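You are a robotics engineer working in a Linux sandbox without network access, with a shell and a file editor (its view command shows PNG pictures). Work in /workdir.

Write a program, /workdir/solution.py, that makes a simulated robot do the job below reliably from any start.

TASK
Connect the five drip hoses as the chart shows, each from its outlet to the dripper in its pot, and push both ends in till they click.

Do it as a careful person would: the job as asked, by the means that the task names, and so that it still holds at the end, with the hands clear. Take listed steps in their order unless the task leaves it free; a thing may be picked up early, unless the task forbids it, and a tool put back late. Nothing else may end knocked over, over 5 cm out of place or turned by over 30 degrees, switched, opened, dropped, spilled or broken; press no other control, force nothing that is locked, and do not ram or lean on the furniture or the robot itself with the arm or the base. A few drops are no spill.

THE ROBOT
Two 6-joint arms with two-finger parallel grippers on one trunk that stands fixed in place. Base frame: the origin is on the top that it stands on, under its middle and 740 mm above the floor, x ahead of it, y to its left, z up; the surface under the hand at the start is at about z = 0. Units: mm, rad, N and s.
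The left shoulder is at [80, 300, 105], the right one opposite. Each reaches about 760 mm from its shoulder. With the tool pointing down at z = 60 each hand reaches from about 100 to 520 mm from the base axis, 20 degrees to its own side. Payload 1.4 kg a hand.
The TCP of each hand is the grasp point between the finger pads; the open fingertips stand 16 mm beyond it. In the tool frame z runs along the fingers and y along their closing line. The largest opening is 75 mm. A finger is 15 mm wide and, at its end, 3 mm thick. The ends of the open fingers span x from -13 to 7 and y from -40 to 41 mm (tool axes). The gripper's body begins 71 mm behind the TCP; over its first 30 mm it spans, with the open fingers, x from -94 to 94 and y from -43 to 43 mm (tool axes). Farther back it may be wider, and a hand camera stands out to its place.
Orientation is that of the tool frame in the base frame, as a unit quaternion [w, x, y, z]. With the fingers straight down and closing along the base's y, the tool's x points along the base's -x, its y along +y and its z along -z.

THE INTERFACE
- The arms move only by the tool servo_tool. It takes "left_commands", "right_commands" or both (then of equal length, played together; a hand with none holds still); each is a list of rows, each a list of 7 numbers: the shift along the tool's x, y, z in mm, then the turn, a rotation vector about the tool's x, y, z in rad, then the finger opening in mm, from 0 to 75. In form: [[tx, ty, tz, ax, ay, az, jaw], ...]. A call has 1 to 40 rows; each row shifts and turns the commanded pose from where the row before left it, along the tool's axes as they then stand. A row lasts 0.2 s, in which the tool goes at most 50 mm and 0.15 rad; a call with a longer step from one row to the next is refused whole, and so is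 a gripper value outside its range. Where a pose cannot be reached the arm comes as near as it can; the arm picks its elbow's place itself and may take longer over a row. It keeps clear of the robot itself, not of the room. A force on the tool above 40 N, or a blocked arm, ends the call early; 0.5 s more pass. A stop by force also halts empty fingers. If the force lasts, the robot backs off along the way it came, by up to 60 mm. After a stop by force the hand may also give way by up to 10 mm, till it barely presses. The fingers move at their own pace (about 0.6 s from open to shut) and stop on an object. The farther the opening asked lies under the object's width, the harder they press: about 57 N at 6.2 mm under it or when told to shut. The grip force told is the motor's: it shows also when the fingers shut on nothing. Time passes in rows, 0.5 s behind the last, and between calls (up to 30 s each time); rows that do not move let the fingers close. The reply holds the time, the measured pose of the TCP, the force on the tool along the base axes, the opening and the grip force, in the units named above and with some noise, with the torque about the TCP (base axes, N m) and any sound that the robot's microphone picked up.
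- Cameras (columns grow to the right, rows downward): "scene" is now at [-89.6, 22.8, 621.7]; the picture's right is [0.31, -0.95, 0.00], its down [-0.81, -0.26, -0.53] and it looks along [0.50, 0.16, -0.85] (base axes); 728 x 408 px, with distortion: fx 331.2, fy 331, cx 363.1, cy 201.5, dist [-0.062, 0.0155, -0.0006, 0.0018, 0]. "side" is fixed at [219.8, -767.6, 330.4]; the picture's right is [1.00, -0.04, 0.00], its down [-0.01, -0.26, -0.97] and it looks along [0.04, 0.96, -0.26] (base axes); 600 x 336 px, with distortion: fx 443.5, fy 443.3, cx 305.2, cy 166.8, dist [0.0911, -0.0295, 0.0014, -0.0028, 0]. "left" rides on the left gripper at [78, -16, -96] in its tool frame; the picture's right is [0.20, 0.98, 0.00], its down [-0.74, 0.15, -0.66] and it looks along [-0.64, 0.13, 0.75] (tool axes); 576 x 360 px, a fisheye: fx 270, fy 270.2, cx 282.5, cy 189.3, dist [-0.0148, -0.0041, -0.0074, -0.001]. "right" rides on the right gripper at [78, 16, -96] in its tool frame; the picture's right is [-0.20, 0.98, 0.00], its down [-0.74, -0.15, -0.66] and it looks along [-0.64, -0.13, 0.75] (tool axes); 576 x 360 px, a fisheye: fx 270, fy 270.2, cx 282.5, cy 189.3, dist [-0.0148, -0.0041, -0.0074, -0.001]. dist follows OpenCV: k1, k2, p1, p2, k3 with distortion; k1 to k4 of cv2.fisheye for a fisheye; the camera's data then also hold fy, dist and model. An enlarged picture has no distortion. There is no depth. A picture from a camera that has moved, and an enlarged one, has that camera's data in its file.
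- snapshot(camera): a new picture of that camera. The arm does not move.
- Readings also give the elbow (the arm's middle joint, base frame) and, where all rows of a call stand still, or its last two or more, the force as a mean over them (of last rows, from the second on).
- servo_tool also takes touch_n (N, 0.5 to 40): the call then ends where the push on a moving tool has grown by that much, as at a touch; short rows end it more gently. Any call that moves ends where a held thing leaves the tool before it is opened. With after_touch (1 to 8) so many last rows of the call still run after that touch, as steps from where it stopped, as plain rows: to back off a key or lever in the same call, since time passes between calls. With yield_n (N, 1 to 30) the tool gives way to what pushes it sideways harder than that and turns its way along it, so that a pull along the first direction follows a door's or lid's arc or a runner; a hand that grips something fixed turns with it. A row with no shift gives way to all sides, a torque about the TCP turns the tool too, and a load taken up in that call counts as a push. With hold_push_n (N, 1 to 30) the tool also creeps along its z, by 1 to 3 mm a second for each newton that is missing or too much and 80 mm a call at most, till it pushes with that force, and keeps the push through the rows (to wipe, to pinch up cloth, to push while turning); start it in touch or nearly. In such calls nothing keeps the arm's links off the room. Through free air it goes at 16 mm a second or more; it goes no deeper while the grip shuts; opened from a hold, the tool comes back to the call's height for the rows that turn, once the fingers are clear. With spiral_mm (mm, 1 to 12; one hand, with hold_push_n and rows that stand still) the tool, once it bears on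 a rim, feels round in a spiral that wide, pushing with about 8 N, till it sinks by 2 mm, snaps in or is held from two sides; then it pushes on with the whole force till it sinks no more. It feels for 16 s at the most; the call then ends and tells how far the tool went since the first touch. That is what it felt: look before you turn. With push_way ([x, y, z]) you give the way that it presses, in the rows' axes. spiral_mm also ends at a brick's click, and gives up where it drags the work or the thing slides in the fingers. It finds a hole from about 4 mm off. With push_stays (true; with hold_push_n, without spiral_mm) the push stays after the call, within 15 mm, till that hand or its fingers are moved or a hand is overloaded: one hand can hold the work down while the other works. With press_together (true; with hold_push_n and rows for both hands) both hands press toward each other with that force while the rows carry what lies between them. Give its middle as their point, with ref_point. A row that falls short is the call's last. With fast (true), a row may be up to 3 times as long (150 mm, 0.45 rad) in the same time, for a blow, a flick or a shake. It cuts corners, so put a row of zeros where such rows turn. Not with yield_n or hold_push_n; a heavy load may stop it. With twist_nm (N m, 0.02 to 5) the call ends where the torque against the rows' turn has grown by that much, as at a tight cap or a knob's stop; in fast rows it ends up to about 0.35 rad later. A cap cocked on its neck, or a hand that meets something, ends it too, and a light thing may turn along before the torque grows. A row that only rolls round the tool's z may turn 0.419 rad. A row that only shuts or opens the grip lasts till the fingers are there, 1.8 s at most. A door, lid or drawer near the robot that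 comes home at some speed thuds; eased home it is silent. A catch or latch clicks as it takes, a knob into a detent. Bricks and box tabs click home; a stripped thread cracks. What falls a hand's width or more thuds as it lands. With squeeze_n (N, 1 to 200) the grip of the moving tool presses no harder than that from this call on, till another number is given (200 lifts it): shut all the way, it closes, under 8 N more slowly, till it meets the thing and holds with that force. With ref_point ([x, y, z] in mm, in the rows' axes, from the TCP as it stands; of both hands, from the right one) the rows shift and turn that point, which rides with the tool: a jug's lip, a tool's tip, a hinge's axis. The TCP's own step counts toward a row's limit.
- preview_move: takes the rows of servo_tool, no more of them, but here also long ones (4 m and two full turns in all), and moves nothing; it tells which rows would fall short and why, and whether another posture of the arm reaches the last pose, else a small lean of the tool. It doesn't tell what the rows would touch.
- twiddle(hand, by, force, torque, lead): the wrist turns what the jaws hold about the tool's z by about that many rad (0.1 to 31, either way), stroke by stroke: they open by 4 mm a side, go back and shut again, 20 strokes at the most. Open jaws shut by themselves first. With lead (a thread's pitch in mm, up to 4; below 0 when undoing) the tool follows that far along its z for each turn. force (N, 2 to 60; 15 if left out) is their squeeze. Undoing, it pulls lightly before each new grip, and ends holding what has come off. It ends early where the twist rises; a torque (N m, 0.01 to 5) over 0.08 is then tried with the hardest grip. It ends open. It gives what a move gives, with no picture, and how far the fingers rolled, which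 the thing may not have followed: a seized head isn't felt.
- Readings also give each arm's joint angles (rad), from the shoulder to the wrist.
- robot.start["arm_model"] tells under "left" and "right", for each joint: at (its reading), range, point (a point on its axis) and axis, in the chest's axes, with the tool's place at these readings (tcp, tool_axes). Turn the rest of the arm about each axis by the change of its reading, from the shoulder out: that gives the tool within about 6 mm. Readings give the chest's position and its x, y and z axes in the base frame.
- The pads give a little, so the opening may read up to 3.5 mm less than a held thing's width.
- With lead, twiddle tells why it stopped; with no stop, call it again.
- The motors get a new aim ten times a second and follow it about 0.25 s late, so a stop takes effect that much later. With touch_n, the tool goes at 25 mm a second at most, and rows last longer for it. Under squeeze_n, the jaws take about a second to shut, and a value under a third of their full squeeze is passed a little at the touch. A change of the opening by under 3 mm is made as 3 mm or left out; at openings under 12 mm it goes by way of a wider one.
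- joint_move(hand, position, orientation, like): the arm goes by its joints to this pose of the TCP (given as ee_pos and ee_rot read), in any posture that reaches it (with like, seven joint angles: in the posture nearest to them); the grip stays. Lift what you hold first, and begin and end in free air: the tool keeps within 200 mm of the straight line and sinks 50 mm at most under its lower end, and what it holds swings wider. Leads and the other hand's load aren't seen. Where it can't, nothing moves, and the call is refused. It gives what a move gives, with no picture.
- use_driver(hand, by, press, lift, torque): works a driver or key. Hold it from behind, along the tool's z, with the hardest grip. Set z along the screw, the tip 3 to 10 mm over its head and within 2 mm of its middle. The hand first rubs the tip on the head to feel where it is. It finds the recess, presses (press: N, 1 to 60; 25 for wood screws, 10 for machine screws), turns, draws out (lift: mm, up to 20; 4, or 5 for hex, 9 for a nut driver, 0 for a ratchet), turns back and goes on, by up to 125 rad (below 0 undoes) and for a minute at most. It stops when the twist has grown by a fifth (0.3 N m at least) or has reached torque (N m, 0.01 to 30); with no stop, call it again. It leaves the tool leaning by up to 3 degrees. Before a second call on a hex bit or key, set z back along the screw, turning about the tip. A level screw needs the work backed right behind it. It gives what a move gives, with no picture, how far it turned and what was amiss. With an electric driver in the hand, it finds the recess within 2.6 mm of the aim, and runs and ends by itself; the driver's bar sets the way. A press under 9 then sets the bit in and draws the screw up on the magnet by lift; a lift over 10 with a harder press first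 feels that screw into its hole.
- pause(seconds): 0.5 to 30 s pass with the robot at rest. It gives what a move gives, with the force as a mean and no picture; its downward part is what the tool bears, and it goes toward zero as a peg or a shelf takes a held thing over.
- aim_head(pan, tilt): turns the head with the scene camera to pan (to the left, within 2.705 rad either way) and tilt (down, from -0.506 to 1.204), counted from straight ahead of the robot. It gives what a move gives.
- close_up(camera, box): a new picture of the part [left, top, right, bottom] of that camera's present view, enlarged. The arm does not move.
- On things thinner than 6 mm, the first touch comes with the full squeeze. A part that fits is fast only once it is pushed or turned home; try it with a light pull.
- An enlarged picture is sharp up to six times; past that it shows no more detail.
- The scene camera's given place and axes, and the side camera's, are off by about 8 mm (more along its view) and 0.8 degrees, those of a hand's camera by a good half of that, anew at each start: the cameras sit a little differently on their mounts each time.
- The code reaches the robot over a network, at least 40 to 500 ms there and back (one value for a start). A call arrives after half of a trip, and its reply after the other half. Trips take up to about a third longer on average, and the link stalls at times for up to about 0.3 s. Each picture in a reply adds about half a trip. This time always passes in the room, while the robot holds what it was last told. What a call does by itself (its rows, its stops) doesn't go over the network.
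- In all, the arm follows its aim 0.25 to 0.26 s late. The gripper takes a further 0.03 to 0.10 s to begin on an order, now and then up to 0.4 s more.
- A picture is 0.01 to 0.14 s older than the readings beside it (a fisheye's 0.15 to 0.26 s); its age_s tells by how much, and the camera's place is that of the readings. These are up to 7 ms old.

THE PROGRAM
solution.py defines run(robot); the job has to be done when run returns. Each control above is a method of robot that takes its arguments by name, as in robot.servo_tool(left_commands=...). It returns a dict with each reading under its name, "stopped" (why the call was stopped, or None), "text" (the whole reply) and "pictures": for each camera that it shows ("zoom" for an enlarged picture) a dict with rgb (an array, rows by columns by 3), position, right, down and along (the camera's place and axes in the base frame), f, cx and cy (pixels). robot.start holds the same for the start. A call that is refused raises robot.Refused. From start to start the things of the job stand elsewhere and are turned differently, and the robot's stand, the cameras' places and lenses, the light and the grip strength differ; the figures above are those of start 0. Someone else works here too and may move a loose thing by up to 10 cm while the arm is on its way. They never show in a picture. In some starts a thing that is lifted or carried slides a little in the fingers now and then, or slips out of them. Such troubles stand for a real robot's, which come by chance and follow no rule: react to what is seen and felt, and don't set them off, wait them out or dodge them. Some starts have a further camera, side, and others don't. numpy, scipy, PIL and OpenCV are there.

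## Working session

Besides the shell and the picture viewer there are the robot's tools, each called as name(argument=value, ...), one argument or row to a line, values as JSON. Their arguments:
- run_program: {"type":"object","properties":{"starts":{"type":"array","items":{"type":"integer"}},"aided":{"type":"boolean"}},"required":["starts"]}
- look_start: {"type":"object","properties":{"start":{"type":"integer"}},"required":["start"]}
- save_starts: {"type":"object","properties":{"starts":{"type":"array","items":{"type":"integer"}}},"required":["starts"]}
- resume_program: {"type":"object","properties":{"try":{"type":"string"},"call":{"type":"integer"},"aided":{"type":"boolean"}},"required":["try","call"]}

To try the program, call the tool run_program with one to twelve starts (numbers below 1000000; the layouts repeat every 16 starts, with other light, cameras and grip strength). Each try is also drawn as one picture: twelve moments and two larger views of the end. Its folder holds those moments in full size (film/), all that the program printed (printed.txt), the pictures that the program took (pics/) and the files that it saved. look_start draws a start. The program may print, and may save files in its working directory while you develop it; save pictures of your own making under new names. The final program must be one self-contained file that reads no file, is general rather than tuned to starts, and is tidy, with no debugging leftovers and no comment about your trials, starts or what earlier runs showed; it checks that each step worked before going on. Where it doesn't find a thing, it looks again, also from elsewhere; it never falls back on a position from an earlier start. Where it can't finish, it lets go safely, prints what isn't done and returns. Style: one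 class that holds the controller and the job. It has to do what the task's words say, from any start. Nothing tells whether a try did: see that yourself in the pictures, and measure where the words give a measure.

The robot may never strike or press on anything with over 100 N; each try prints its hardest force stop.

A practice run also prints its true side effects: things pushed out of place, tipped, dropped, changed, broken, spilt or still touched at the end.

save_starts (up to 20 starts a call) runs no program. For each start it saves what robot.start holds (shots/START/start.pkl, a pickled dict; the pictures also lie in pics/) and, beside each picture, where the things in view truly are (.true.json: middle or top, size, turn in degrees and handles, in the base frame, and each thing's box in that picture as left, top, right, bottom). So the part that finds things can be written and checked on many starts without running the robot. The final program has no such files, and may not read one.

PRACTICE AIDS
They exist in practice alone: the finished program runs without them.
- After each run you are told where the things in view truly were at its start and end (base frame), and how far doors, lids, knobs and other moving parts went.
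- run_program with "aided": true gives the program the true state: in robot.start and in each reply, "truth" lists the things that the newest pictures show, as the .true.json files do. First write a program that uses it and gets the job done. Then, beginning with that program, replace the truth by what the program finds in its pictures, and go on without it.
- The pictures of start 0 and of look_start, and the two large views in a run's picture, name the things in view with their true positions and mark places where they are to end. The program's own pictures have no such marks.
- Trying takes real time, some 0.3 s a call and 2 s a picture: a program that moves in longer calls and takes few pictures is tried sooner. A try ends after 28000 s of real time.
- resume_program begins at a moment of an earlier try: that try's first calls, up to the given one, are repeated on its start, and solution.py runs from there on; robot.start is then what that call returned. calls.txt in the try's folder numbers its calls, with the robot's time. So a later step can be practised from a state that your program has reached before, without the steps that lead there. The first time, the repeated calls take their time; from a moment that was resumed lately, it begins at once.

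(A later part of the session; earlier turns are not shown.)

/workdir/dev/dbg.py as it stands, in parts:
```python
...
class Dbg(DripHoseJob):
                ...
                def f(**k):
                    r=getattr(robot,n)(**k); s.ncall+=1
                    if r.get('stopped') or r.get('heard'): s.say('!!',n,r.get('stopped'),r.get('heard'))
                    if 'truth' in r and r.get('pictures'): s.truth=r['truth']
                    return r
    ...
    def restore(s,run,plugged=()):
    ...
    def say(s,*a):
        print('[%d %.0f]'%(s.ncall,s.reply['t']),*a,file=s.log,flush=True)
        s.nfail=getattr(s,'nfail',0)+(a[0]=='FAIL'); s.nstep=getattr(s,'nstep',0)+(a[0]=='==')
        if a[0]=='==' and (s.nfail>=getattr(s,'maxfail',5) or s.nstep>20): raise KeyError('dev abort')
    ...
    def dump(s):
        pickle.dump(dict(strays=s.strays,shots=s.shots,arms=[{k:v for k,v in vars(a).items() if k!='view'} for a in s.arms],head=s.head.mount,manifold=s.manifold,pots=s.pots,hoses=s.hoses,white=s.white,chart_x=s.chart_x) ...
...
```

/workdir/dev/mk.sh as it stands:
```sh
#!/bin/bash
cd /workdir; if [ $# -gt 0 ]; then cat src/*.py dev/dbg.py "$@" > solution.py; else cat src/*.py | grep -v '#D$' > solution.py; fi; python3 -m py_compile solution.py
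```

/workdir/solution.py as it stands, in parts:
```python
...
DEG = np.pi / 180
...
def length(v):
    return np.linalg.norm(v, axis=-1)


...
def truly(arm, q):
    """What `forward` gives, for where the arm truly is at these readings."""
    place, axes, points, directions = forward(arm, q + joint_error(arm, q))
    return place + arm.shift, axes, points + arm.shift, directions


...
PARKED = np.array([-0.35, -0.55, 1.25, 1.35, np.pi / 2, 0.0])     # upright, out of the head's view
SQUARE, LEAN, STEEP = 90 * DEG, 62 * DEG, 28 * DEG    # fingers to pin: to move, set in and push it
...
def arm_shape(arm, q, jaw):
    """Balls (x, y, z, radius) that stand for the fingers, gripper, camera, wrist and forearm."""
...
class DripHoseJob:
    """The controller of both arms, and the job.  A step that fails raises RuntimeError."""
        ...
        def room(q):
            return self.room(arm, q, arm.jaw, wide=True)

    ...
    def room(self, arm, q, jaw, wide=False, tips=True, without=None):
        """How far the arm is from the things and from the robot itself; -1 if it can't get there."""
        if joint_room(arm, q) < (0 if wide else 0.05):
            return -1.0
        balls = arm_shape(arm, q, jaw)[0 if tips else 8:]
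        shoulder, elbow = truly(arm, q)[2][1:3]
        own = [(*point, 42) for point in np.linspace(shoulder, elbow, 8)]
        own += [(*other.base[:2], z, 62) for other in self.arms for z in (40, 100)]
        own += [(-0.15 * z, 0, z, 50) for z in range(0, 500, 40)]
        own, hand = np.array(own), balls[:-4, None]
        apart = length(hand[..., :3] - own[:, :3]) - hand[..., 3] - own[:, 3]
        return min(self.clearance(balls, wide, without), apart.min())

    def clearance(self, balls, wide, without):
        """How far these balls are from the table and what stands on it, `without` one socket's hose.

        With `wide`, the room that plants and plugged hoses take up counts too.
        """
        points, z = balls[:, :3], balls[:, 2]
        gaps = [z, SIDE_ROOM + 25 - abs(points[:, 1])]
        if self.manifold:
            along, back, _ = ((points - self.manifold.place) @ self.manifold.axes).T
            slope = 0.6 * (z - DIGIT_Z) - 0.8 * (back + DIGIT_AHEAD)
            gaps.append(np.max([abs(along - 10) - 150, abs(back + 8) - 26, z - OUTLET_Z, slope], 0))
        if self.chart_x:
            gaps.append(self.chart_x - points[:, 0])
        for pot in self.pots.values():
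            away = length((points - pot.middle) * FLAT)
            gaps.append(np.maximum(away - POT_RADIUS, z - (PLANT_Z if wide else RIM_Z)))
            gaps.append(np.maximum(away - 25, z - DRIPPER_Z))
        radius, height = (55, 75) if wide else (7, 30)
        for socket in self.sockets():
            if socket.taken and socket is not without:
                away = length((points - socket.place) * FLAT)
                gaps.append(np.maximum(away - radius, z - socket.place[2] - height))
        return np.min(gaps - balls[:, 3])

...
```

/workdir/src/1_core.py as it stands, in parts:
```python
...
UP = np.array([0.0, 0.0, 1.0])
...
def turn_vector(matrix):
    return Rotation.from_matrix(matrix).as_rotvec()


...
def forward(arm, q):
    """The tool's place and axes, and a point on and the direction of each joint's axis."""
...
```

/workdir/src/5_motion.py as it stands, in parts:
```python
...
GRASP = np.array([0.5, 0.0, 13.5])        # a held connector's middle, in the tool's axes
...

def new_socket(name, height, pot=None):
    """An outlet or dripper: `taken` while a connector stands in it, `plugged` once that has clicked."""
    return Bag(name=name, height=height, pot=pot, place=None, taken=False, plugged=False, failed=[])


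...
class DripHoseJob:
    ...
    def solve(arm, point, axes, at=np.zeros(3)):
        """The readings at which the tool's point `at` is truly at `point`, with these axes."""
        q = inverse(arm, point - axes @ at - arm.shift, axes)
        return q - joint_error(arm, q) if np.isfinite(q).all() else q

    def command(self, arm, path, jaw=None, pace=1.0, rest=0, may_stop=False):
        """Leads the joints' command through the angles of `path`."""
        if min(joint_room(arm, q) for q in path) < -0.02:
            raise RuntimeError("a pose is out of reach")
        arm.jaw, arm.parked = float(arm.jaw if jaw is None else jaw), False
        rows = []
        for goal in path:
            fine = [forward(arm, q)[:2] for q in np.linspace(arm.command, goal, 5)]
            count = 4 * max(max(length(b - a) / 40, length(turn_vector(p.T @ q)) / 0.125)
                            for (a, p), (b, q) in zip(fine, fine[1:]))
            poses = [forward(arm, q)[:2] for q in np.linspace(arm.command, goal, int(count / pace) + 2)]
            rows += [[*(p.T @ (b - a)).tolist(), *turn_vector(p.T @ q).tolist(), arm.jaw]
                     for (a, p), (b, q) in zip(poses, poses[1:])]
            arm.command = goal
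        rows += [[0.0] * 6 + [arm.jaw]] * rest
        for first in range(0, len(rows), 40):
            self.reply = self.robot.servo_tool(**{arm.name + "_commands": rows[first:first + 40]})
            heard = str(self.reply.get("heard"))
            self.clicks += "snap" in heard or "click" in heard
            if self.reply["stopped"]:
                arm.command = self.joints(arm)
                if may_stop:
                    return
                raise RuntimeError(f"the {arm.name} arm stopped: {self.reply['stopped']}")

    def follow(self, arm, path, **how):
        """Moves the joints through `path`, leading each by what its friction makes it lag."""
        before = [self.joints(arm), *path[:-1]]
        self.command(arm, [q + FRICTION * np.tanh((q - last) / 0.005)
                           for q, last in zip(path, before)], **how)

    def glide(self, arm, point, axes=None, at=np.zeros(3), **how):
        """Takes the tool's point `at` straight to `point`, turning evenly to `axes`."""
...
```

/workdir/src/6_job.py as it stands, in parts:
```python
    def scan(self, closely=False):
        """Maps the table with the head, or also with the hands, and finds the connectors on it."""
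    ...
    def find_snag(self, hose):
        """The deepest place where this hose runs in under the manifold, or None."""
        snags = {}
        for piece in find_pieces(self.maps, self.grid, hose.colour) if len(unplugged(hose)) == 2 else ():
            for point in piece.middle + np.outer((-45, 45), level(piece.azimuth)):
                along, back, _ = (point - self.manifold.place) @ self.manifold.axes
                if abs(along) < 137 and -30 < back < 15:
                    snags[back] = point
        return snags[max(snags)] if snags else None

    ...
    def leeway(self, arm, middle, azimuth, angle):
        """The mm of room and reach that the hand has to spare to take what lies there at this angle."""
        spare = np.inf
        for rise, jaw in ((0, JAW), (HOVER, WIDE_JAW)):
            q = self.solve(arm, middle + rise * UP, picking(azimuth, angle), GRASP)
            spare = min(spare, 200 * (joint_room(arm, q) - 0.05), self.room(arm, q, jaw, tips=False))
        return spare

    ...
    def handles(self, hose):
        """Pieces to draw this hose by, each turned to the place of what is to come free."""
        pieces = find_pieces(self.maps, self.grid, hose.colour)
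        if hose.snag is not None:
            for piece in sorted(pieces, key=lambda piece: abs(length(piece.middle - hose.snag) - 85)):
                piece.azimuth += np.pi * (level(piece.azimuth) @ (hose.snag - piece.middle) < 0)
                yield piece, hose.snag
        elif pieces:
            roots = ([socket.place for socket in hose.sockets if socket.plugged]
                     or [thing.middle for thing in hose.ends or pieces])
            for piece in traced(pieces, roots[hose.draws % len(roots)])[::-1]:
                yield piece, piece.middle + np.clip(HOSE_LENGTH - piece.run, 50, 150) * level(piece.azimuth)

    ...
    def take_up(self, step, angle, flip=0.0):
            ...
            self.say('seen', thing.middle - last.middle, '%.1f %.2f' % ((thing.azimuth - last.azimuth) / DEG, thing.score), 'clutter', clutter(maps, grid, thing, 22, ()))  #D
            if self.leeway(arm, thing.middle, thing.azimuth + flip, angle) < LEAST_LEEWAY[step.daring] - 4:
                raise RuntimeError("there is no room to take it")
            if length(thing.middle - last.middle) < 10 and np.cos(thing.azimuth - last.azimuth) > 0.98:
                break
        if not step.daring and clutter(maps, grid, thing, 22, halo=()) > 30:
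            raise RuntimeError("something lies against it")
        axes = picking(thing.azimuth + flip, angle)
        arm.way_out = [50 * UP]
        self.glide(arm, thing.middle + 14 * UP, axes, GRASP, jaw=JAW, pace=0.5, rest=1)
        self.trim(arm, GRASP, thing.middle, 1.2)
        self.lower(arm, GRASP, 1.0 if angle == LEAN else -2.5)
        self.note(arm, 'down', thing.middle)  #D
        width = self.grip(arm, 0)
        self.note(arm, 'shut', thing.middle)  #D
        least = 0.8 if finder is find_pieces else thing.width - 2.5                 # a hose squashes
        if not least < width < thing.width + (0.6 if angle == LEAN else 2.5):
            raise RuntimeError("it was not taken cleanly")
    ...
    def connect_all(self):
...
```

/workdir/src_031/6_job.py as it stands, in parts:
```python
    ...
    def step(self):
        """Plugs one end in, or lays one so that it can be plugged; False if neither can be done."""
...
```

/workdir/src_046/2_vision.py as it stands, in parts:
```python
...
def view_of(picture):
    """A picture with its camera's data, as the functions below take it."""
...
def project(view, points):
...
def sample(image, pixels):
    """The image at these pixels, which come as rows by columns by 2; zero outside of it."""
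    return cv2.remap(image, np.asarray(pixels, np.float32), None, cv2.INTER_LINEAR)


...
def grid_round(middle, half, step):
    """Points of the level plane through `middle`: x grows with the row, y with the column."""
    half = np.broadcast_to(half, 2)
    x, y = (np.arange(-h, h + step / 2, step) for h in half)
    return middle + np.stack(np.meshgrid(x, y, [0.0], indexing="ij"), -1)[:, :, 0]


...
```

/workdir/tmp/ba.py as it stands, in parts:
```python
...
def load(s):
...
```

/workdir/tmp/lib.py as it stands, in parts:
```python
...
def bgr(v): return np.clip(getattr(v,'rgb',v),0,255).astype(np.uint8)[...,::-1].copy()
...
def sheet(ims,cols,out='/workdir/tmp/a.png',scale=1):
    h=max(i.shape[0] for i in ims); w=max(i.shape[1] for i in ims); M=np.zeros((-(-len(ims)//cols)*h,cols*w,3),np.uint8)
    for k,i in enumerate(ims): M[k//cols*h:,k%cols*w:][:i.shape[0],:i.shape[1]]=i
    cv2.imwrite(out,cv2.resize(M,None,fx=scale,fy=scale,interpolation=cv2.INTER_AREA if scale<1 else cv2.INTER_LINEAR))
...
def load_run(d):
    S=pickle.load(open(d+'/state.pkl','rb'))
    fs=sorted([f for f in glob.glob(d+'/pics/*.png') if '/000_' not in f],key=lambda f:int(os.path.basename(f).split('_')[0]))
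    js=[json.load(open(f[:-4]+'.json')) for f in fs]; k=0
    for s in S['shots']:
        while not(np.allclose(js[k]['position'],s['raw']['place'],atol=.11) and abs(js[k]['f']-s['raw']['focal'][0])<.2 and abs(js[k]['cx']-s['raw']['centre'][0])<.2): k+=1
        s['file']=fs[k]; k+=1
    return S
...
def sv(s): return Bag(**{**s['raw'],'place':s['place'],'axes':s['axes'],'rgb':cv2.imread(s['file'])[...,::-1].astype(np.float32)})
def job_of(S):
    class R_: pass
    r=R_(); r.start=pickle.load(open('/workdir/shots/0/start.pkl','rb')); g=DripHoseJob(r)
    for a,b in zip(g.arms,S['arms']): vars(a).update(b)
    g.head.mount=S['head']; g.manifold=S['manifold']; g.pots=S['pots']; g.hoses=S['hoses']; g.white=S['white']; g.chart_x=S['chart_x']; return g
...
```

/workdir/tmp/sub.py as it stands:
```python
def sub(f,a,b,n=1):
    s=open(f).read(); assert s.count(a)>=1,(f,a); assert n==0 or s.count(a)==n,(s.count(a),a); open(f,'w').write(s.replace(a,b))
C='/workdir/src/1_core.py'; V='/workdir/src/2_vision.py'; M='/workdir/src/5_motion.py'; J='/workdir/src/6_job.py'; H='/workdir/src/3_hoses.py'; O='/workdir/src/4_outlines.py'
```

```bash
cd /workdir && python3 - <<'P'
exec(open('tmp/sub.py').read())
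s=open(M).read()
a=s.index("        balls = arm_shape(arm, q, jaw)[0 if tips else 8:]"); b=s.index("    def clearance(")
s=s[:a]+'''        balls = arm_shape(arm, q, jaw)
        own = [(*point, 43) for point in np.linspace(*truly(arm, q)[2][1:3], 8)]          # the upper arm
        own += [(-0.15 * z, 0, z, 50) for z in range(0, 500, 40)]                         # the trunk
        own += [(22 - 0.58 * z, 0, z, 66) for z in (0, 35, 70, 105)]
        for x, y, _ in (other.base for other in self.arms):                               # the arms' feet
            own += [(x, y, z, 62) for z in (40, 105)] + [(x - 22, y + 35 * i, 69, 62) for i in range(-2, 3)]
        own, hand = np.array(own), balls[:-4, None]
        apart = length(hand[..., :3] - own[:, :3]) - hand[..., 3] - own[:, 3]
        return min(self.clearance(balls[0 if tips else 8:], wide, without), apart.min())

'''+s[b:]
open(M,'w').write(s)
P
cat > tmp/t9.py <<'P'
exec(open('/workdir/tmp/lib.py').read())
class R_: pass
r=R_(); r.start=pickle.load(open('/workdir/shots/2/start.pkl','rb')); g=DripHoseJob(r); a=g.arms[0]
Q,Y=pickle.load(open('/workdir/tmp/prev.pkl','rb'))
g.clearance=lambda *k:1e3
m=np.array([g.room(a,q,24,tips=False) for q in Q])
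for t in (-10,-5,-2,0,2,5,10,15,20): print(t,'bad above',(m[Y]>t).sum(),'good below',(m[~Y]<=t).sum())
print(g.room(a,PARKED,75))
for p,az in (((179,301,6),70),((179,301,6),75),((54,135,6),105)):
    print(p,[round(g.leeway(a,np.array(p,float),az*DEG+f,an),1) for an,f in ((LEAN,0),(SQUARE,0),(SQUARE,np.pi))])
P
python3 tmp/t9.py; grep -n "grey \[" runs/046_start194/log.txt | head -2; cat runs/047_start2/solution.py | sed -n '/^def run(robot):/,$p' | tail -40
```

```text
-10 bad above 274 good below 111
-5 bad above 219 good below 159
-2 bad above 180 good below 203
0 bad above 154 good below 237
2 bad above 132 good below 269
5 bad above 97 good below 341
10 bad above 58 good below 473
15 bad above 27 good below 609
20 bad above 16 good below 727
110.94754885283555
(179, 301, 6) [np.float64(5.2), np.float64(6.7), np.float64(15.4)]
(179, 301, 6) [np.float64(9.9), np.float64(10.9), np.float64(14.7)]
(54, 135, 6) [np.float64(-30.2), np.float64(-15.2), -inf]
10:[62 82] grey [(54, -135, -106, 1.02, 0), (179, 301, 73, 0.94, 0)]
22:[82 110] grey [(54, -135, -106, 1.02, 0), (179, 301, 73, 0.94, 0)]
        p,R=s.pose(arm); at=GRASP if at is None else at
        s.say(tag,'off',p+R@at-goal,'w',s.reply[arm.name+'_grip_width'],'F',s.reply[arm.name+'_wrist_force'])
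    def say(s,*a):
        print('[%d %.0f]'%(s.ncall,s.reply['t']),*a,file=s.log,flush=True)
        s.nfail=getattr(s,'nfail',0)+(a[0]=='FAIL'); s.nstep=getattr(s,'nstep',0)+(a[0]=='==')
        if a[0]=='==' and (s.nfail>=getattr(s,'maxfail',5) or s.nstep>20): raise KeyError('dev abort')
    def take(s,camera,box=None):
        v,q=super().take(camera,box); c=s.corrected(camera,v,q)
        s.shots.append(dict(n=s.ncall,cam=camera.name,zoom=box is not None,raw={k:x for k,x in vars(v).items() if k!='rgb'},q=q,place=c.place,axes=c.axes,tool=None if q is None else s.pose(camera,q),truth=getattr(s,'truth',None),tag=getattr(s,'tag','')))
        return v,q
    def adjust(s,*a):
        pickle.dump((a[0],[(c.name,vars(v),q) for c,v,q in a[1]],[(f[0].name,vars(f[1]),*f[2:]) for f in a[2]]),open('adjust.pkl','wb')) if getattr(s,'keep',0) else 0
        t=time.process_time(); super().adjust(*a); s.say('adjust %.1fs'%(time.process_time()-t),'head',s.head.mount[:3],s.head.mount[3:]/DEG,'manifold',s.manifold.place)
        for m in s.arms: s.say(m.name,m.shift,m.bias/DEG,m.sag*1000,m.mount[:3],m.mount[3:]/DEG)
    def dump(s):
        pickle.dump(dict(strays=s.strays,shots=s.shots,arms=[{k:v for k,v in vars(a).items() if k!='view'} for a in s.arms],head=s.head.mount,manifold=s.manifold,pots=s.pots,hoses=s.hoses,white=s.white,chart_x=s.chart_x),open('state.pkl','wb'))
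    def conns(s,colour=None): return [t for t in s.truth if t['name'].endswith('connector') and (colour is None or t['name'].startswith(colour))]
    def true(s,arm,go=True):
        if not go or not hasattr(s,'truth'): return ''
        s.take(arm); p,R=s.pose(arm); g=p+R@GRASP
        return [(t['tilt'],t['centre']) for t in s.conns() if length(np.array(t['centre'])-g)<30]
def run(robot):
    g=DripHoseJob(robot); rng=np.random.default_rng(0); out=[]
    def rows(a,qs):
        P=[forward(a,q)[:2] for q in [a.command,*qs]]
        return [[*(p.T@(b-x)).tolist(),*turn_vector(p.T@q).tolist(),24.] for (x,p),(b,q) in zip(P,P[1:])]
    def test(a,q):
        up=q-np.array([0,.5,0,0,0,0]); qs=[*np.linspace(a.command,up,5)[1:],*np.linspace(up,q,5)[1:]]
        return robot.preview_move(**{a.name+'_commands':rows(a,qs)})['text']
    for a,m,az in ((g.arms[0],(181,303,6),73),(g.arms[1],(54,-137,6),-105),(g.arms[0],(184,338,6),77)):
        q=g.solve(a,np.array(m,float),picking(az*DEG,LEAN),GRASP); print(q,g.room(a,q,24,tips=False),test(a,q)[:420])
    while len(out)<1300:
        a=g.arms[0]; m=np.array([rng.uniform(-20,300),rng.uniform(-60,470),rng.choice([6,6,48])]); az=rng.uniform(-np.pi,np.pi); ang=rng.choice([LEAN,LEAN,SQUARE])
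        q=g.solve(a,m,picking(az,ang),GRASP)
        if joint_room(a,q)<.03: continue
        bal=arm_shape(a,q,24); r=g.room(a,q,24,tips=False,wide=True)
        z=min(bal[8:,2]-bal[8:,3])
        if r<-8 or (r>z-1 and length((m-a.base)*FLAT)>190 and length(m*FLAT)>190): continue
        out.append((m,az,ang,q,test(a,q)))
    pickle.dump(out,open('prev.pkl','wb'))
```

```bash
cd /workdir && cat runs/047_start2/printed.txt | cut -c1-600; python3 - <<'P'
import pickle,collections,re
o=pickle.load(open('/workdir/runs/047_start2/prev.pkl','rb'))
c=collections.Counter(re.sub(r'-?[\d.]+','N',x[4])[:330] for x in o)
for k,v in c.most_common(6): print(v,k)
P
```

```text
[ 0.9 -0.2  2.7  1.   2.  -0.9] 9.587594529251076 left hand would fall short: row 6, 7, 8 (row 6: the arm would meet the robot's body; short by 5.0 mm and 0.052 rad; no clear posture reaches the last pose from here; it does with the tool turned by [0.07, 0.227, 0.122] rad about the base axes)
[1.5 0.4 2.1 1.2 1.5 0.2] 1.0742262858585718 right hand would fall short: row 6, 7, 8 (row 6: the arm would meet the robot's body; short by 11.0 mm and 0.07 rad; no clear posture reaches the last pose from here; it does with the tool turned by [0.122, 0.454, -0.244] rad about the base axes)
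[ 0.7 -0.3  2.7  1.   2.  -1. ] 9.587594529252064 left hand would fall short: row 7, 8 (row 7: the arm would meet the robot's body; short by 8.0 mm and 0.07 rad; no clear posture reaches the last pose from here; it does with the tool turned by [0.052, 0.227, 0.122] rad about the base axes)
836 every row is in reach
132 left hand would fall short: row N, N, N, N, N (row N: the arm would meet the robot's body; short by N mm and N rad; no clear posture reaches the last pose from here; it does with the tool turned by [N, N, N] rad about the base axes)
99 left hand would fall short: row N, N, N, N, N (row N: the arm would meet the robot's body; short by N mm and N rad; no clear posture reaches the last pose from here)
55 left hand would fall short: row N (row N: the arm would meet the robot's body; short by N mm and N rad; no clear posture reaches the last pose from here; it does with the tool turned by [N, N, N] rad about the base axes)
37 left hand would fall short: row N, N (row N: the arm would meet the robot's body; short by N mm and N rad; no clear posture reaches the last pose from here; it does with the tool turned by [N, N, N] rad about the base axes)
27 left hand would fall short: row N, N, N (row N: the arm would meet the robot's body; short by N mm and N rad; no clear posture reaches the last pose from here)
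```

```bash
cd /workdir && python3 - <<'P'
exec(open('tmp/sub.py').read())
s=open(M).read()
a=s.index("        own = [(*point, 43) for point"); b=s.index("    def clearance(")
s=s[:a]+'''        own = [(*truly(arm, q)[2][1:3], 43),                                     # the upper arm
               ((0, 0, 0), (-75, 0, 500), 50), ((22, 0, 0), (-40, 0, 107), 66)]  # the trunk
        for x, y, _ in (other.base for other in self.arms):                      # the arms' feet
            own += [((x, y, 0), (x, y, 109), 62), ((x - 22, y - 71, 69), (x - 22, y + 71, 69), 63)]
        return min(self.clearance(balls[0 if tips else 8:], wide, without),
                   *(gap_to_bar(balls[:-4], *bar) for bar in own))

'''+s[b:]
open(M,'w').write(s)
sub(M,'''def new_socket(''','''def gap_to_bar(balls, first, last, radius):
    """How far the nearest of these balls is from a round bar between two points."""
    points, bar = balls[:, :3] - first, np.subtract(last, first)
    feet = np.outer(np.clip(points @ bar / (bar @ bar), 0, 1), bar)
    return (length(points - feet) - balls[:, 3]).min() - radius


def row_between(first, last, jaw):
    """The row of servo_tool that leads from one pose of the tool to another."""
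    (start, axes), (end, turned) = first, last
    return [*((end - start) @ axes).tolist(), *turn_vector(axes.T @ turned).tolist(), jaw]


def new_socket(''')
sub(M,'''            rows += [[*(p.T @ (b - a)).tolist(), *turn_vector(p.T @ q).tolist(), arm.jaw]
                     for (a, p), (b, q) in zip(poses, poses[1:])]
''','''            rows += [row_between(*pair, arm.jaw) for pair in zip(poses, poses[1:])]
''')
sub(M,'''    def follow(self, arm, path, **how):''','''    def check_reach(self, arm, q):
        """Asks the robot whether it would let the arm go from here to the readings q."""
        row = row_between(forward(arm, arm.command)[:2], forward(arm, q)[:2], arm.jaw)
        if "fall short" in self.robot.preview_move(**{arm.name + "_commands": [row]})["text"]:
            raise RuntimeError(f"the {arm.name} arm does not get there")

    def follow(self, arm, path, **how):''')
sub(J,'''        arm.way_out = [50 * UP]
        self.glide(arm, thing.middle + 14''','''        self.check_reach(arm, self.solve(arm, thing.middle - 4 * UP, axes, GRASP))
        arm.way_out = [50 * UP]
        self.glide(arm, thing.middle + 14''')
P
python3 tmp/t9.py
cat > tmp/t10.py <<'P'
exec(open('/workdir/tmp/lib.py').read())
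# plan offline from a run's last table pictures
r=sorted(glob.glob('/workdir/runs/'+sys.argv[1]+'*'))[-1]; S=load_run(r); g=job_of(S); g.say=lambda *a:print(*a)
L=[s for s in S['shots'] if s['tag']=='table' and s['zoom']]
k=int(sys.argv[2]) if len(sys.argv)>2 else -2
views=iter([sv(s) for s in L[k:][:2]]); g.look=lambda *a:next(views); g.park=lambda a:0; g.find_manifold=lambda:0; g.check_sockets=lambda s:0
for h in g.hoses:
    h.misses=[]; h.setbacks=0
    if k>=0:
        for x in h.sockets: x.plugged=x.taken=False
        h.snag=g.manifold.place
g.scan()
def show(n,f,*a):
    t=time.time(); step=f(*a)
    print(n,a,'%.1fs'%(time.time()-t),step and (step.hose.colour,step.arm.name,*(('PLUG', step.socket.name, step.thing and step.thing.middle, round(step.heading / DEG)) if hasattr(step, 'socket') else ('MOVE', step.thing.middle, step.thing.width, step.flip,step.place, round(step.azimuth / DEG)))))
for h in g.hoses:
    for e in h.ends: print(h.colour,e.middle,[[round(g.leeway(a,e.middle,e.azimuth+f,an),1) for an,f in ((LEAN,0),(SQUARE,0),(SQUARE,np.pi))] for a in g.arms])
for d in (0,1):
    show('plug',g.next_plug,d); show('move',g.next_move,d); show('draw',g.next_draw,d)
P
python3 tmp/t10.py 046_start194 | sed 's/np.float64//g'; python3 tmp/t10.py 046_start200 | sed 's/np.float64//g'
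```

```text
-10 bad above 261 good below 125
-5 bad above 195 good below 183
-2 bad above 154 good below 229
0 bad above 136 good below 266
2 bad above 114 good below 307
5 bad above 92 good below 373
10 bad above 52 good below 499
15 bad above 23 good below 631
20 bad above 14 good below 757
110.76204890435415
(179, 301, 6) [np.float64(3.7), np.float64(6.5), np.float64(15.0)]
(179, 301, 6) [np.float64(9.3), np.float64(10.8), np.float64(14.0)]
(54, 135, 6) [np.float64(-30.2), np.float64(-16.5), -inf]
green [(274, 149, 88, 1.12, 24)]
NOTE snag black [310.66 -18.5    6.  ]
black [(250, 256, 92, 1.01, 0), (324, -185, -81, 0.99, 0)]
white []
brown []
grey [(52, -135, -105, 1.04, 0), (179, 301, 74, 0.94, 0)]
green [274.7 149.3   6. ] [[(-4.3), (13.8), (-4.8)], [-inf, -inf, -inf]]
black [250.  256.9   6. ] [[(2.0), (25.4), (34.5)], [-inf, -inf, -inf]]
black [ 324.  -185.2    6. ] [[-inf, -inf, -inf], [(-7.0), (3.5), (3.5)]]
grey [  52.3 -135.2    6. ] [[-inf, -inf, (-42.3)], [(-32.3), (-15.9), -inf]]
grey [179.  301.2   6. ] [[(6.3), (0.3), (5.3)], [-inf, -inf, -inf]]
plug (0,) 0.4s ('grey', 'left', 'PLUG', 'outlet 5', array([179. , 301.2,   6. ]), -10)
move (0,) 0.4s ('green', 'left', 'MOVE', array([274.7, 149.3,   6. ]), 12.0, 0, array([155. ,  39.5,   6. ]), -140)
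draw (0,) 0.3s ('black', 'right', 'MOVE', array([278.41,  59.62,   6.  ]), 5.0, 0, array([130. ,  69.5,   6. ]), -26)
plug (1,) 0.4s ('black', 'left', 'PLUG', 'outlet 2', array([250. , 256.9,   6. ]), -10)
move (1,) 0.4s ('green', 'left', 'MOVE', array([274.7, 149.3,   6. ]), 12.0, 0, array([155. ,  39.5,   6. ]), -140)
draw (1,) 0.3s ('black', 'left', 'MOVE', array([278.41,  59.62,   6.  ]), 5.0, 3.141592653589793, array([130. , -35.5,   6. ]), 5)
green []
black [(365, 156, 98, 0.9, 0)]
white []
brown []
grey []
black [365.7 156.5   6. ] [[(-18.9), (2.8), (2.1)], [-inf, -inf, -inf]]
plug (0,) 0.1s None
move (0,) 0.3s ('black', 'left', 'MOVE', array([365.7, 156.5,   6. ]), 12.0, 0, array([215. , 279.5,   6. ]), 134)
draw (0,) 0.2s None
plug (1,) 0.1s None
move (1,) 0.3s ('black', 'left', 'MOVE', array([365.7, 156.5,   6. ]), 12.0, 0, array([215. , 279.5,   6. ]), 134)
draw (1,) 0.2s None
```

```bash
cd /workdir && python3 - <<'P'
exec(open('tmp/sub.py').read())
sub(J,'''"""The deepest place where this hose runs in under the manifold, or None."""''','''"""The place from which this hose runs deepest in under the manifold, or None."""''')
sub(J,"snags[back] = point","snags[back] = piece.middle")
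sub(J,"key=lambda piece: abs(length(piece.middle - hose.snag) - 85)):","key=lambda piece: abs(length(piece.middle - hose.snag) - 30)):")
P
python3 tmp/t10.py 046_start194 | sed 's/np.float64//g' | grep -E "draw|snag"; grep -n "" runs/046_start194/calls.txt | sed -n '340,350p'
```

```text
NOTE snag black [310.66 -63.5    6.  ]
draw (0,) 0.3s ('black', 'left', 'MOVE', array([310.65, -70.5 ,   6.  ]), 5.0, 0, array([190. , -65.5,   6. ]), 1)
draw (1,) 0.3s ('black', 'right', 'MOVE', array([ 312.98, -107.33,    6.  ]), 5.0, 0, array([145. , -80.5,   6. ]), 6)
340:340 508.7 s snapshot
341:341 509.5 s servo_tool
342:342 510.9 s servo_tool
343:343 515.7 s servo_tool
344:344 516.4 s joint_move
345:345 516.5 s close_up
346:346 516.6 s close_up
347:347 516.6 s close_up
```

```bash
cd /workdir && python3 - <<'P'
exec(open('tmp/sub.py').read())
sub(J,"hose.snag) - 30)):","hose.snag) - 55)):")
P
python3 tmp/t10.py 046_start194 | sed 's/np.float64//g' | grep -E "draw|snag"
cat > dev/x12.py <<'P'
def run(robot):
    g=Dbg(robot); g.restore('046_start194',plugged=('outlet 4','outlet 3','outlet 1','the yellow pot','the purple pot'))
    g.maxfail=6
    try: g.connect_all()
    except Exception: g.say(traceback.format_exc()); print(traceback.format_exc()[-300:])
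    g.dump()
P
dev/mk.sh dev/x12.py
```

```text
NOTE snag black [310.66 -63.5    6.  ]
draw (0,) 0.3s ('black', 'right', 'MOVE', array([ 313.98, -120.33,    6.  ]), 5.0, 0, array([145. , -80.5,   6. ]), 6)
draw (1,) 0.3s ('black', 'right', 'MOVE', array([ 313.98, -120.33,    6.  ]), 5.0, 3.141592653589793, array([130. , -65.5,   6. ]), 1)
```

resume_program(
  try="046_start194",
  call=347,
  aided=true,
)

```text
start 194: the program ran to its end; ended at 911 s after 299 calls; force stops 0; side effects: dl manifold was pushed out of place; picture: runs/048_start194/film.png
truly, at the start (base frame, mm): green drip hose middle [273.0, -61.0, 3.0]; green hose connector middle [276.0, 165.0, 6.0], turned -173.0 degrees; green hose connector middle [289.0, -287.0, 6.0], turned -174.0 degrees; black drip hose middle [292.0, 36.0, 3.0]; black hose connector middle [256.0, 257.0, 6.0], turned -177.0 degrees; black hose connector middle [328.0, -186.0, 6.0], turned -172.0 degrees; white drip hose middle [229.0, -59.0, 3.0]; white hose connector middle [200.0, 164.0, 6.0], turned -174.0 degrees; white hose connector middle [248.0, -283.0, 6.0], turned -172.0 degrees; brown drip hose middle [232.0, 95.0, 4.0]; brown hose connector middle [252.0, 320.0, 6.0], turned 174.0 degrees; brown hose connector middle [201.0, -128.0, 6.0], turned 177.0 degrees; grey drip hose middle [120.0, 84.0, 3.0]; grey hose connector middle [183.0, 301.0, 6.0], turned 163.0 degrees; grey hose connector middle [57.0, -134.0, 6.0], turned 163.0 degrees; red orchid pot middle [387.0, 339.0, 74.0], turned -90.0 degrees
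truly, at the end (base frame, mm): green drip hose middle [336.0, -303.0, 56.0]; green hose connector middle [258.0, -263.0, 9.0], turned 5.0 degrees; green hose connector middle [296.0, -323.0, 53.0], turned -26.0 degrees; black drip hose middle [239.0, -103.0, 8.0]; black hose connector middle [183.0, -28.0, 6.0], turned 157.0 degrees; black hose connector middle [292.0, -69.0, 6.0], turned -96.0 degrees; white drip hose middle [360.0, -146.0, 93.0]; white hose connector middle [377.0, -265.0, 53.0], turned 114.0 degrees; white hose connector middle [380.0, -164.0, 107.0], turned -177.0 degrees; brown drip hose middle [344.0, -120.0, 87.0]; brown hose connector middle [301.0, 16.0, 107.0], turned 122.0 degrees; brown hose connector middle [418.0, -236.0, 53.0], turned -45.0 degrees; grey drip hose middle [493.0, -294.0, 43.0]; grey hose connector middle [458.0, -207.0, 55.0], turned 114.0 degrees; grey hose connector middle [382.0, -317.0, 18.0], turned 44.0 degrees; red orchid pot middle [387.0, 339.0, 74.0], turned -90.0 degrees
The grey hose: the left arm does not get there.
The green hose: something lies against it.
The black hose: it was not taken cleanly.
The grey hose: it was not taken cleanly.
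The grey hose: it was not taken cleanly.
The black hose: outlet 2 is not to be seen.
^^^^^^^^^^^^^^^^^^^^^^^^^^^^^^^^^^^^^^^
  File "solution.py", line 1642, in say
    if a[0]=='==' and (s.nfail>=getattr(s,'maxfail',5) or s.nstep>20): raise KeyError('dev abort')
                                                                       ^^^^^^^^^^^^^^^^^^^^^^^^^^^
KeyError: 'dev abort'
```

```bash
cd /workdir && tmp/sum.sh 048; grep -E "==|digits|FAIL|down|shut|seen|NOTE" runs/048_start194/log.txt | cut -c1-190
```

```text
## 048_start194
[7] NOTE snag black [310.7 -70.5 6. ]
[7] grey L o5 [179 301] -10 | [10] FAIL The grey hose the left arm does not get there [17] NOTE snag black [310.7 -70.5 6. ]
[17] green L MOVE [274 149] 12 [155 39] -140 | [19] FAIL The green hose something lies against it [26] NOTE snag black [310.7 -69.5 6. ]
[26] grey L MOVE [179 301] 12 [200 249] 69 | [49] NOTE snag black [310.7 -70.5 6. ]
[49] grey L o5 [189 252] -10 | w-2.9 T 16: SNAP 28: [89] NOTE snag black [310.7 -70.5 6. ]
[89] black R MOVE [ 313 -112] 5 [160 -80] 4 | [99] NOTE stray [-0. -0. -0. -0.1 0.1 0.1] 37.4
[116] black L MOVE [155 54] 5 [235 159] -99 | [124] FAIL The black hose it was not taken cleanly
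[135] grey R MOVE [ 109 -159] 5 [145 -5] -123 |
[161] grey R MOVE [104 -37] 12 [110 -80] -164 |
[191] grey R orange [112 -88] 10 | [192] NOTE stray [-0. -0. -0. 0. 0. 0.] 20.0 [205] FAIL The grey hose it was not taken cleanly
[216] grey R MOVE [112 -88] 12 [ 110 -125] -154 |
[244] grey R orange [ 111 -129] 10 | [254] FAIL The grey hose it was not taken cleanly [258] NOTE stray [-0. 0. 0.1 0.2 -0. 0. ] 70.9
[263] black R o2 [203 -24] 10 | [281] FAIL The black hose outlet 2 is not to be seen
[299] green R blue [ 256 -261] 10 | [299] Traceback (most recent call last):
  File "solution.py", line 1661, in run
  File "solution.py", line 1579, in connect_all
  File "solution.py", line 1642, in say
KeyError: 'dev abort' 
end 299 908 ring 0.39
[5 518] digits [0.5 0.3 0. ]
[7 518] NOTE snag black [310.7 -70.5   6. ]
[7 518] == grey left PLUG outlet 5 [179.3 301.5   6. ] -10
[9 525] seen [1.6 1.3 0. ] -0.9 0.99 clutter 0.0
[10 525] FAIL The grey hose the left arm does not get there
[15 533] digits [0.5 0.3 0. ]
[17 533] NOTE snag black [310.7 -70.5   6. ]
[17 533] == green left MOVE [274.7 149.3   6. ] 12.0 [155.   39.5   6. ] -140
[19 540] seen [2. 1. 0.] -0.5 1.14 clutter 127.0
[19 540] FAIL The green hose something lies against it
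[24 548] digits [0.5 0.3 0. ]
[26 548] NOTE snag black [310.7 -69.5   6. ]
[26 548] == grey left MOVE [179.  301.2   6. ] 12.0 [200.  249.5   6. ] 69
[28 553] seen [2.3 0.  0. ] -1.0 0.97 clutter 0.0
[34 560] down off [-5.8 -1.4 -5. ] w 23.8 F [-2.0, 1.3, 8.9]
[35 562] shut off [-5.4 -1.8 -5.4] w 11.6 F [0.3, 0.4, 6.2]
[47 577] digits [0.5 0.3 0. ]
[49 577] NOTE snag black [310.7 -70.5   6. ]
[49 577] == grey left PLUG outlet 5 [189.7 252.8   6. ] -10
[51 584] seen [1.6 1.5 0. ] -0.3 0.94 clutter 0.0
[58 591] down off [-2.4  2.8 -2.6] w 24.3 F [-2.2, -1.1, 5.9]
[59 593] shut off [-1.2  3.5 -3. ] w 11.1 F [-0.5, 0.2, 3.4]
[87 634] digits [0.6 0.3 0. ]
[89 634] NOTE snag black [310.7 -70.5   6. ]
[89 634] == black right MOVE [ 313.6 -112.3    6. ] 5.0 [160.  -80.5   6. ] 4
[91 641] seen [5.  6.2 0. ] 0.0 1.00 clutter 0.0
[95 645] down off [-2.7 -1.5 -7. ] w 24.0 F [0.2, -0.2, 0.7]
[96 647] shut off [-2.8 -1.3 -8.9] w 2.4 F [-0.4, -0.5, 0.5]
[99 660] NOTE stray [-0.  -0.  -0.  -0.1  0.1  0.1] 37.4
[110 688] digits False
[116 688] == black left MOVE [155.6  54.2   6. ] 5.0 [235.  159.5   6. ] -99
[118 696] seen [1.9 0.5 0. ] 0.0 0.96 clutter 23.0
[123 700] down off [-1.3 -1.9  4.1] w 24.0 F [-2.3, 2.2, 9.7]
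[124 702] shut off [8.1 0.1 4.3] w 0.0 F [-0.4, 0.3, 9.8]
[124 702] FAIL The black hose it was not taken cleanly
[130 710] digits False
[135 710] == grey right MOVE [ 109.9 -159.8    6. ] 5.0 [145.   -5.5   6. ] -123
[137 717] seen [-0.1  0.7  0. ] 0.0 0.96 clutter 0.0
[143 723] down off [-3.1 -5.1 -5.5] w 24.0 F [-0.1, -3.1, 4.2]
[144 725] shut off [-3.2 -2.  -6.6] w 1.1 F [0.3, -0.9, 2.3]
[156 741] digits False
[161 741] == grey right MOVE [104.3 -37.9   6. ] 12.0 [110.  -80.5   6. ] -164
[163 748] seen [-1. -1.  0.] 0.0 1.04 clutter 0.0
[172 755] down off [-0.4 -2.9 -6.2] w 24.0 F [-1.3, -2.6, 2.1]
[173 757] shut off [-0.7 -2.3 -6.5] w 11.1 F [-0.1, -1.4, 2.1]
[185 773] digits False
[191 773] == grey right PLUG the orange pot [112.6 -88.8   6. ] 10
[192 781] NOTE stray [-0. -0. -0.  0.  0.  0.] 20.0
[194 781] seen [-4.3 -1.7  0. ] 3.6 0.99 clutter 0.0
[204 792] down off [13.8 17.4 49.8] w 23.2 F [9.5, 1.7, 39.4]
[205 794] shut off [12.2 26.9 48.2] w 0.0 F [4.8, 2.0, 36.8]
[205 794] FAIL The grey hose it was not taken cleanly
[210 801] digits False
[216 801] == grey right MOVE [112.2 -88.2   6. ] 12.0 [ 110.  -125.5    6. ] -154
[218 808] seen [-2.1 -0.3  0. ] 1.7 1.02 clutter 0.0
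[224 814] down off [-1.6 -3.5 -6.3] w 24.0 F [0.6, -0.5, 5.3]
[225 816] shut off [-2.  -2.8 -6.5] w 11.3 F [-0.7, -0.9, 2.3]
[237 830] digits False
[244 830] == grey right PLUG the orange pot [ 111.5 -129.5    6. ] 10
[246 838] seen [-2.3 -1.   0. ] 4.1 1.00 clutter 0.0
[253 844] down off [2.4 0.2 5.2] w 27.0 F [-0.9, 0.3, 10.7]
[254 846] shut off [-0.5 -6.6  8.1] w 6.5 F [0.1, -0.6, 9.9]
[254 846] FAIL The grey hose it was not taken cleanly
[258 858] NOTE stray [-0.   0.   0.1  0.2 -0.   0. ] 70.9
[261 859] digits False
[263 859] == black right PLUG outlet 2 [203.5 -24.3   6. ] 10
[265 866] seen [0.1 2.2 0. ] -1.4 0.85 clutter 0.0
[271 871] down off [-2.  -1.6 -4.2] w 24.3 F [-1.0, -1.2, 2.9]
[272 872] shut off [-1.  -1.6 -4.6] w 11.1 F [-1.2, -2.0, 1.1]
[281 884] FAIL The black hose outlet 2 is not to be seen
[293 908] digits False
[299 908] == green right PLUG the blue pot [ 256.  -261.2    6. ] 10
    self.say('==', step.hose.colour, step.arm.name, *(('PLUG', step.socket.name, step.thing and step.thing.middle, round(step.heading / DEG)) if hasattr(step, 'socket') else ('MOVE', step.th
    if a[0]=='==' and (s.nfail>=getattr(s,'maxfail',5) or s.nstep>20): raise KeyError('dev abort')
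```

View /workdir/runs/048_start194/film.png

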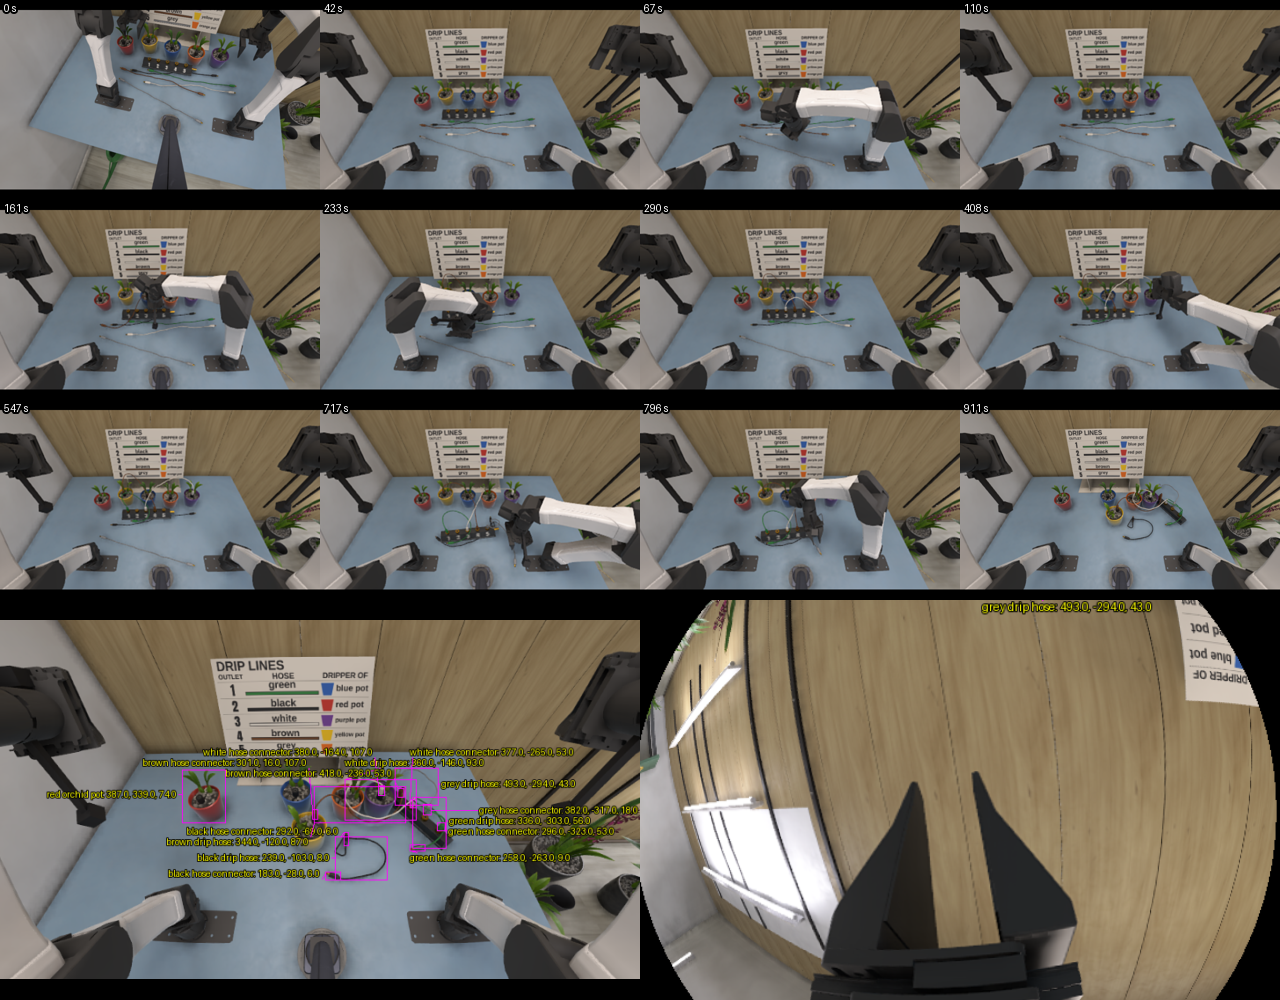

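```bash
cd /workdir && ls shots; python3 - <<'P'
exec(open('/workdir/tmp/lib.py').read())
ims=[]
for n in range(16):
    d=pickle.load(open(f'/workdir/shots/{n}/start.pkl','rb')); v=view_of(d['pictures']['scene'])
    grid=grid_round(np.array([290,0,6.]),(130,420),1.6)
    im=bgr(sample(v.rgb,project(v,grid))[::-1,::-1]); cv2.putText(im,str(n),(3,16),0,.6,(0,255,255),2); ims.append(im)
sheet(ims,3)
P
```

```text
0
1
10
11
12
13
14
15
2
3
4
5
6
7
8
9
```

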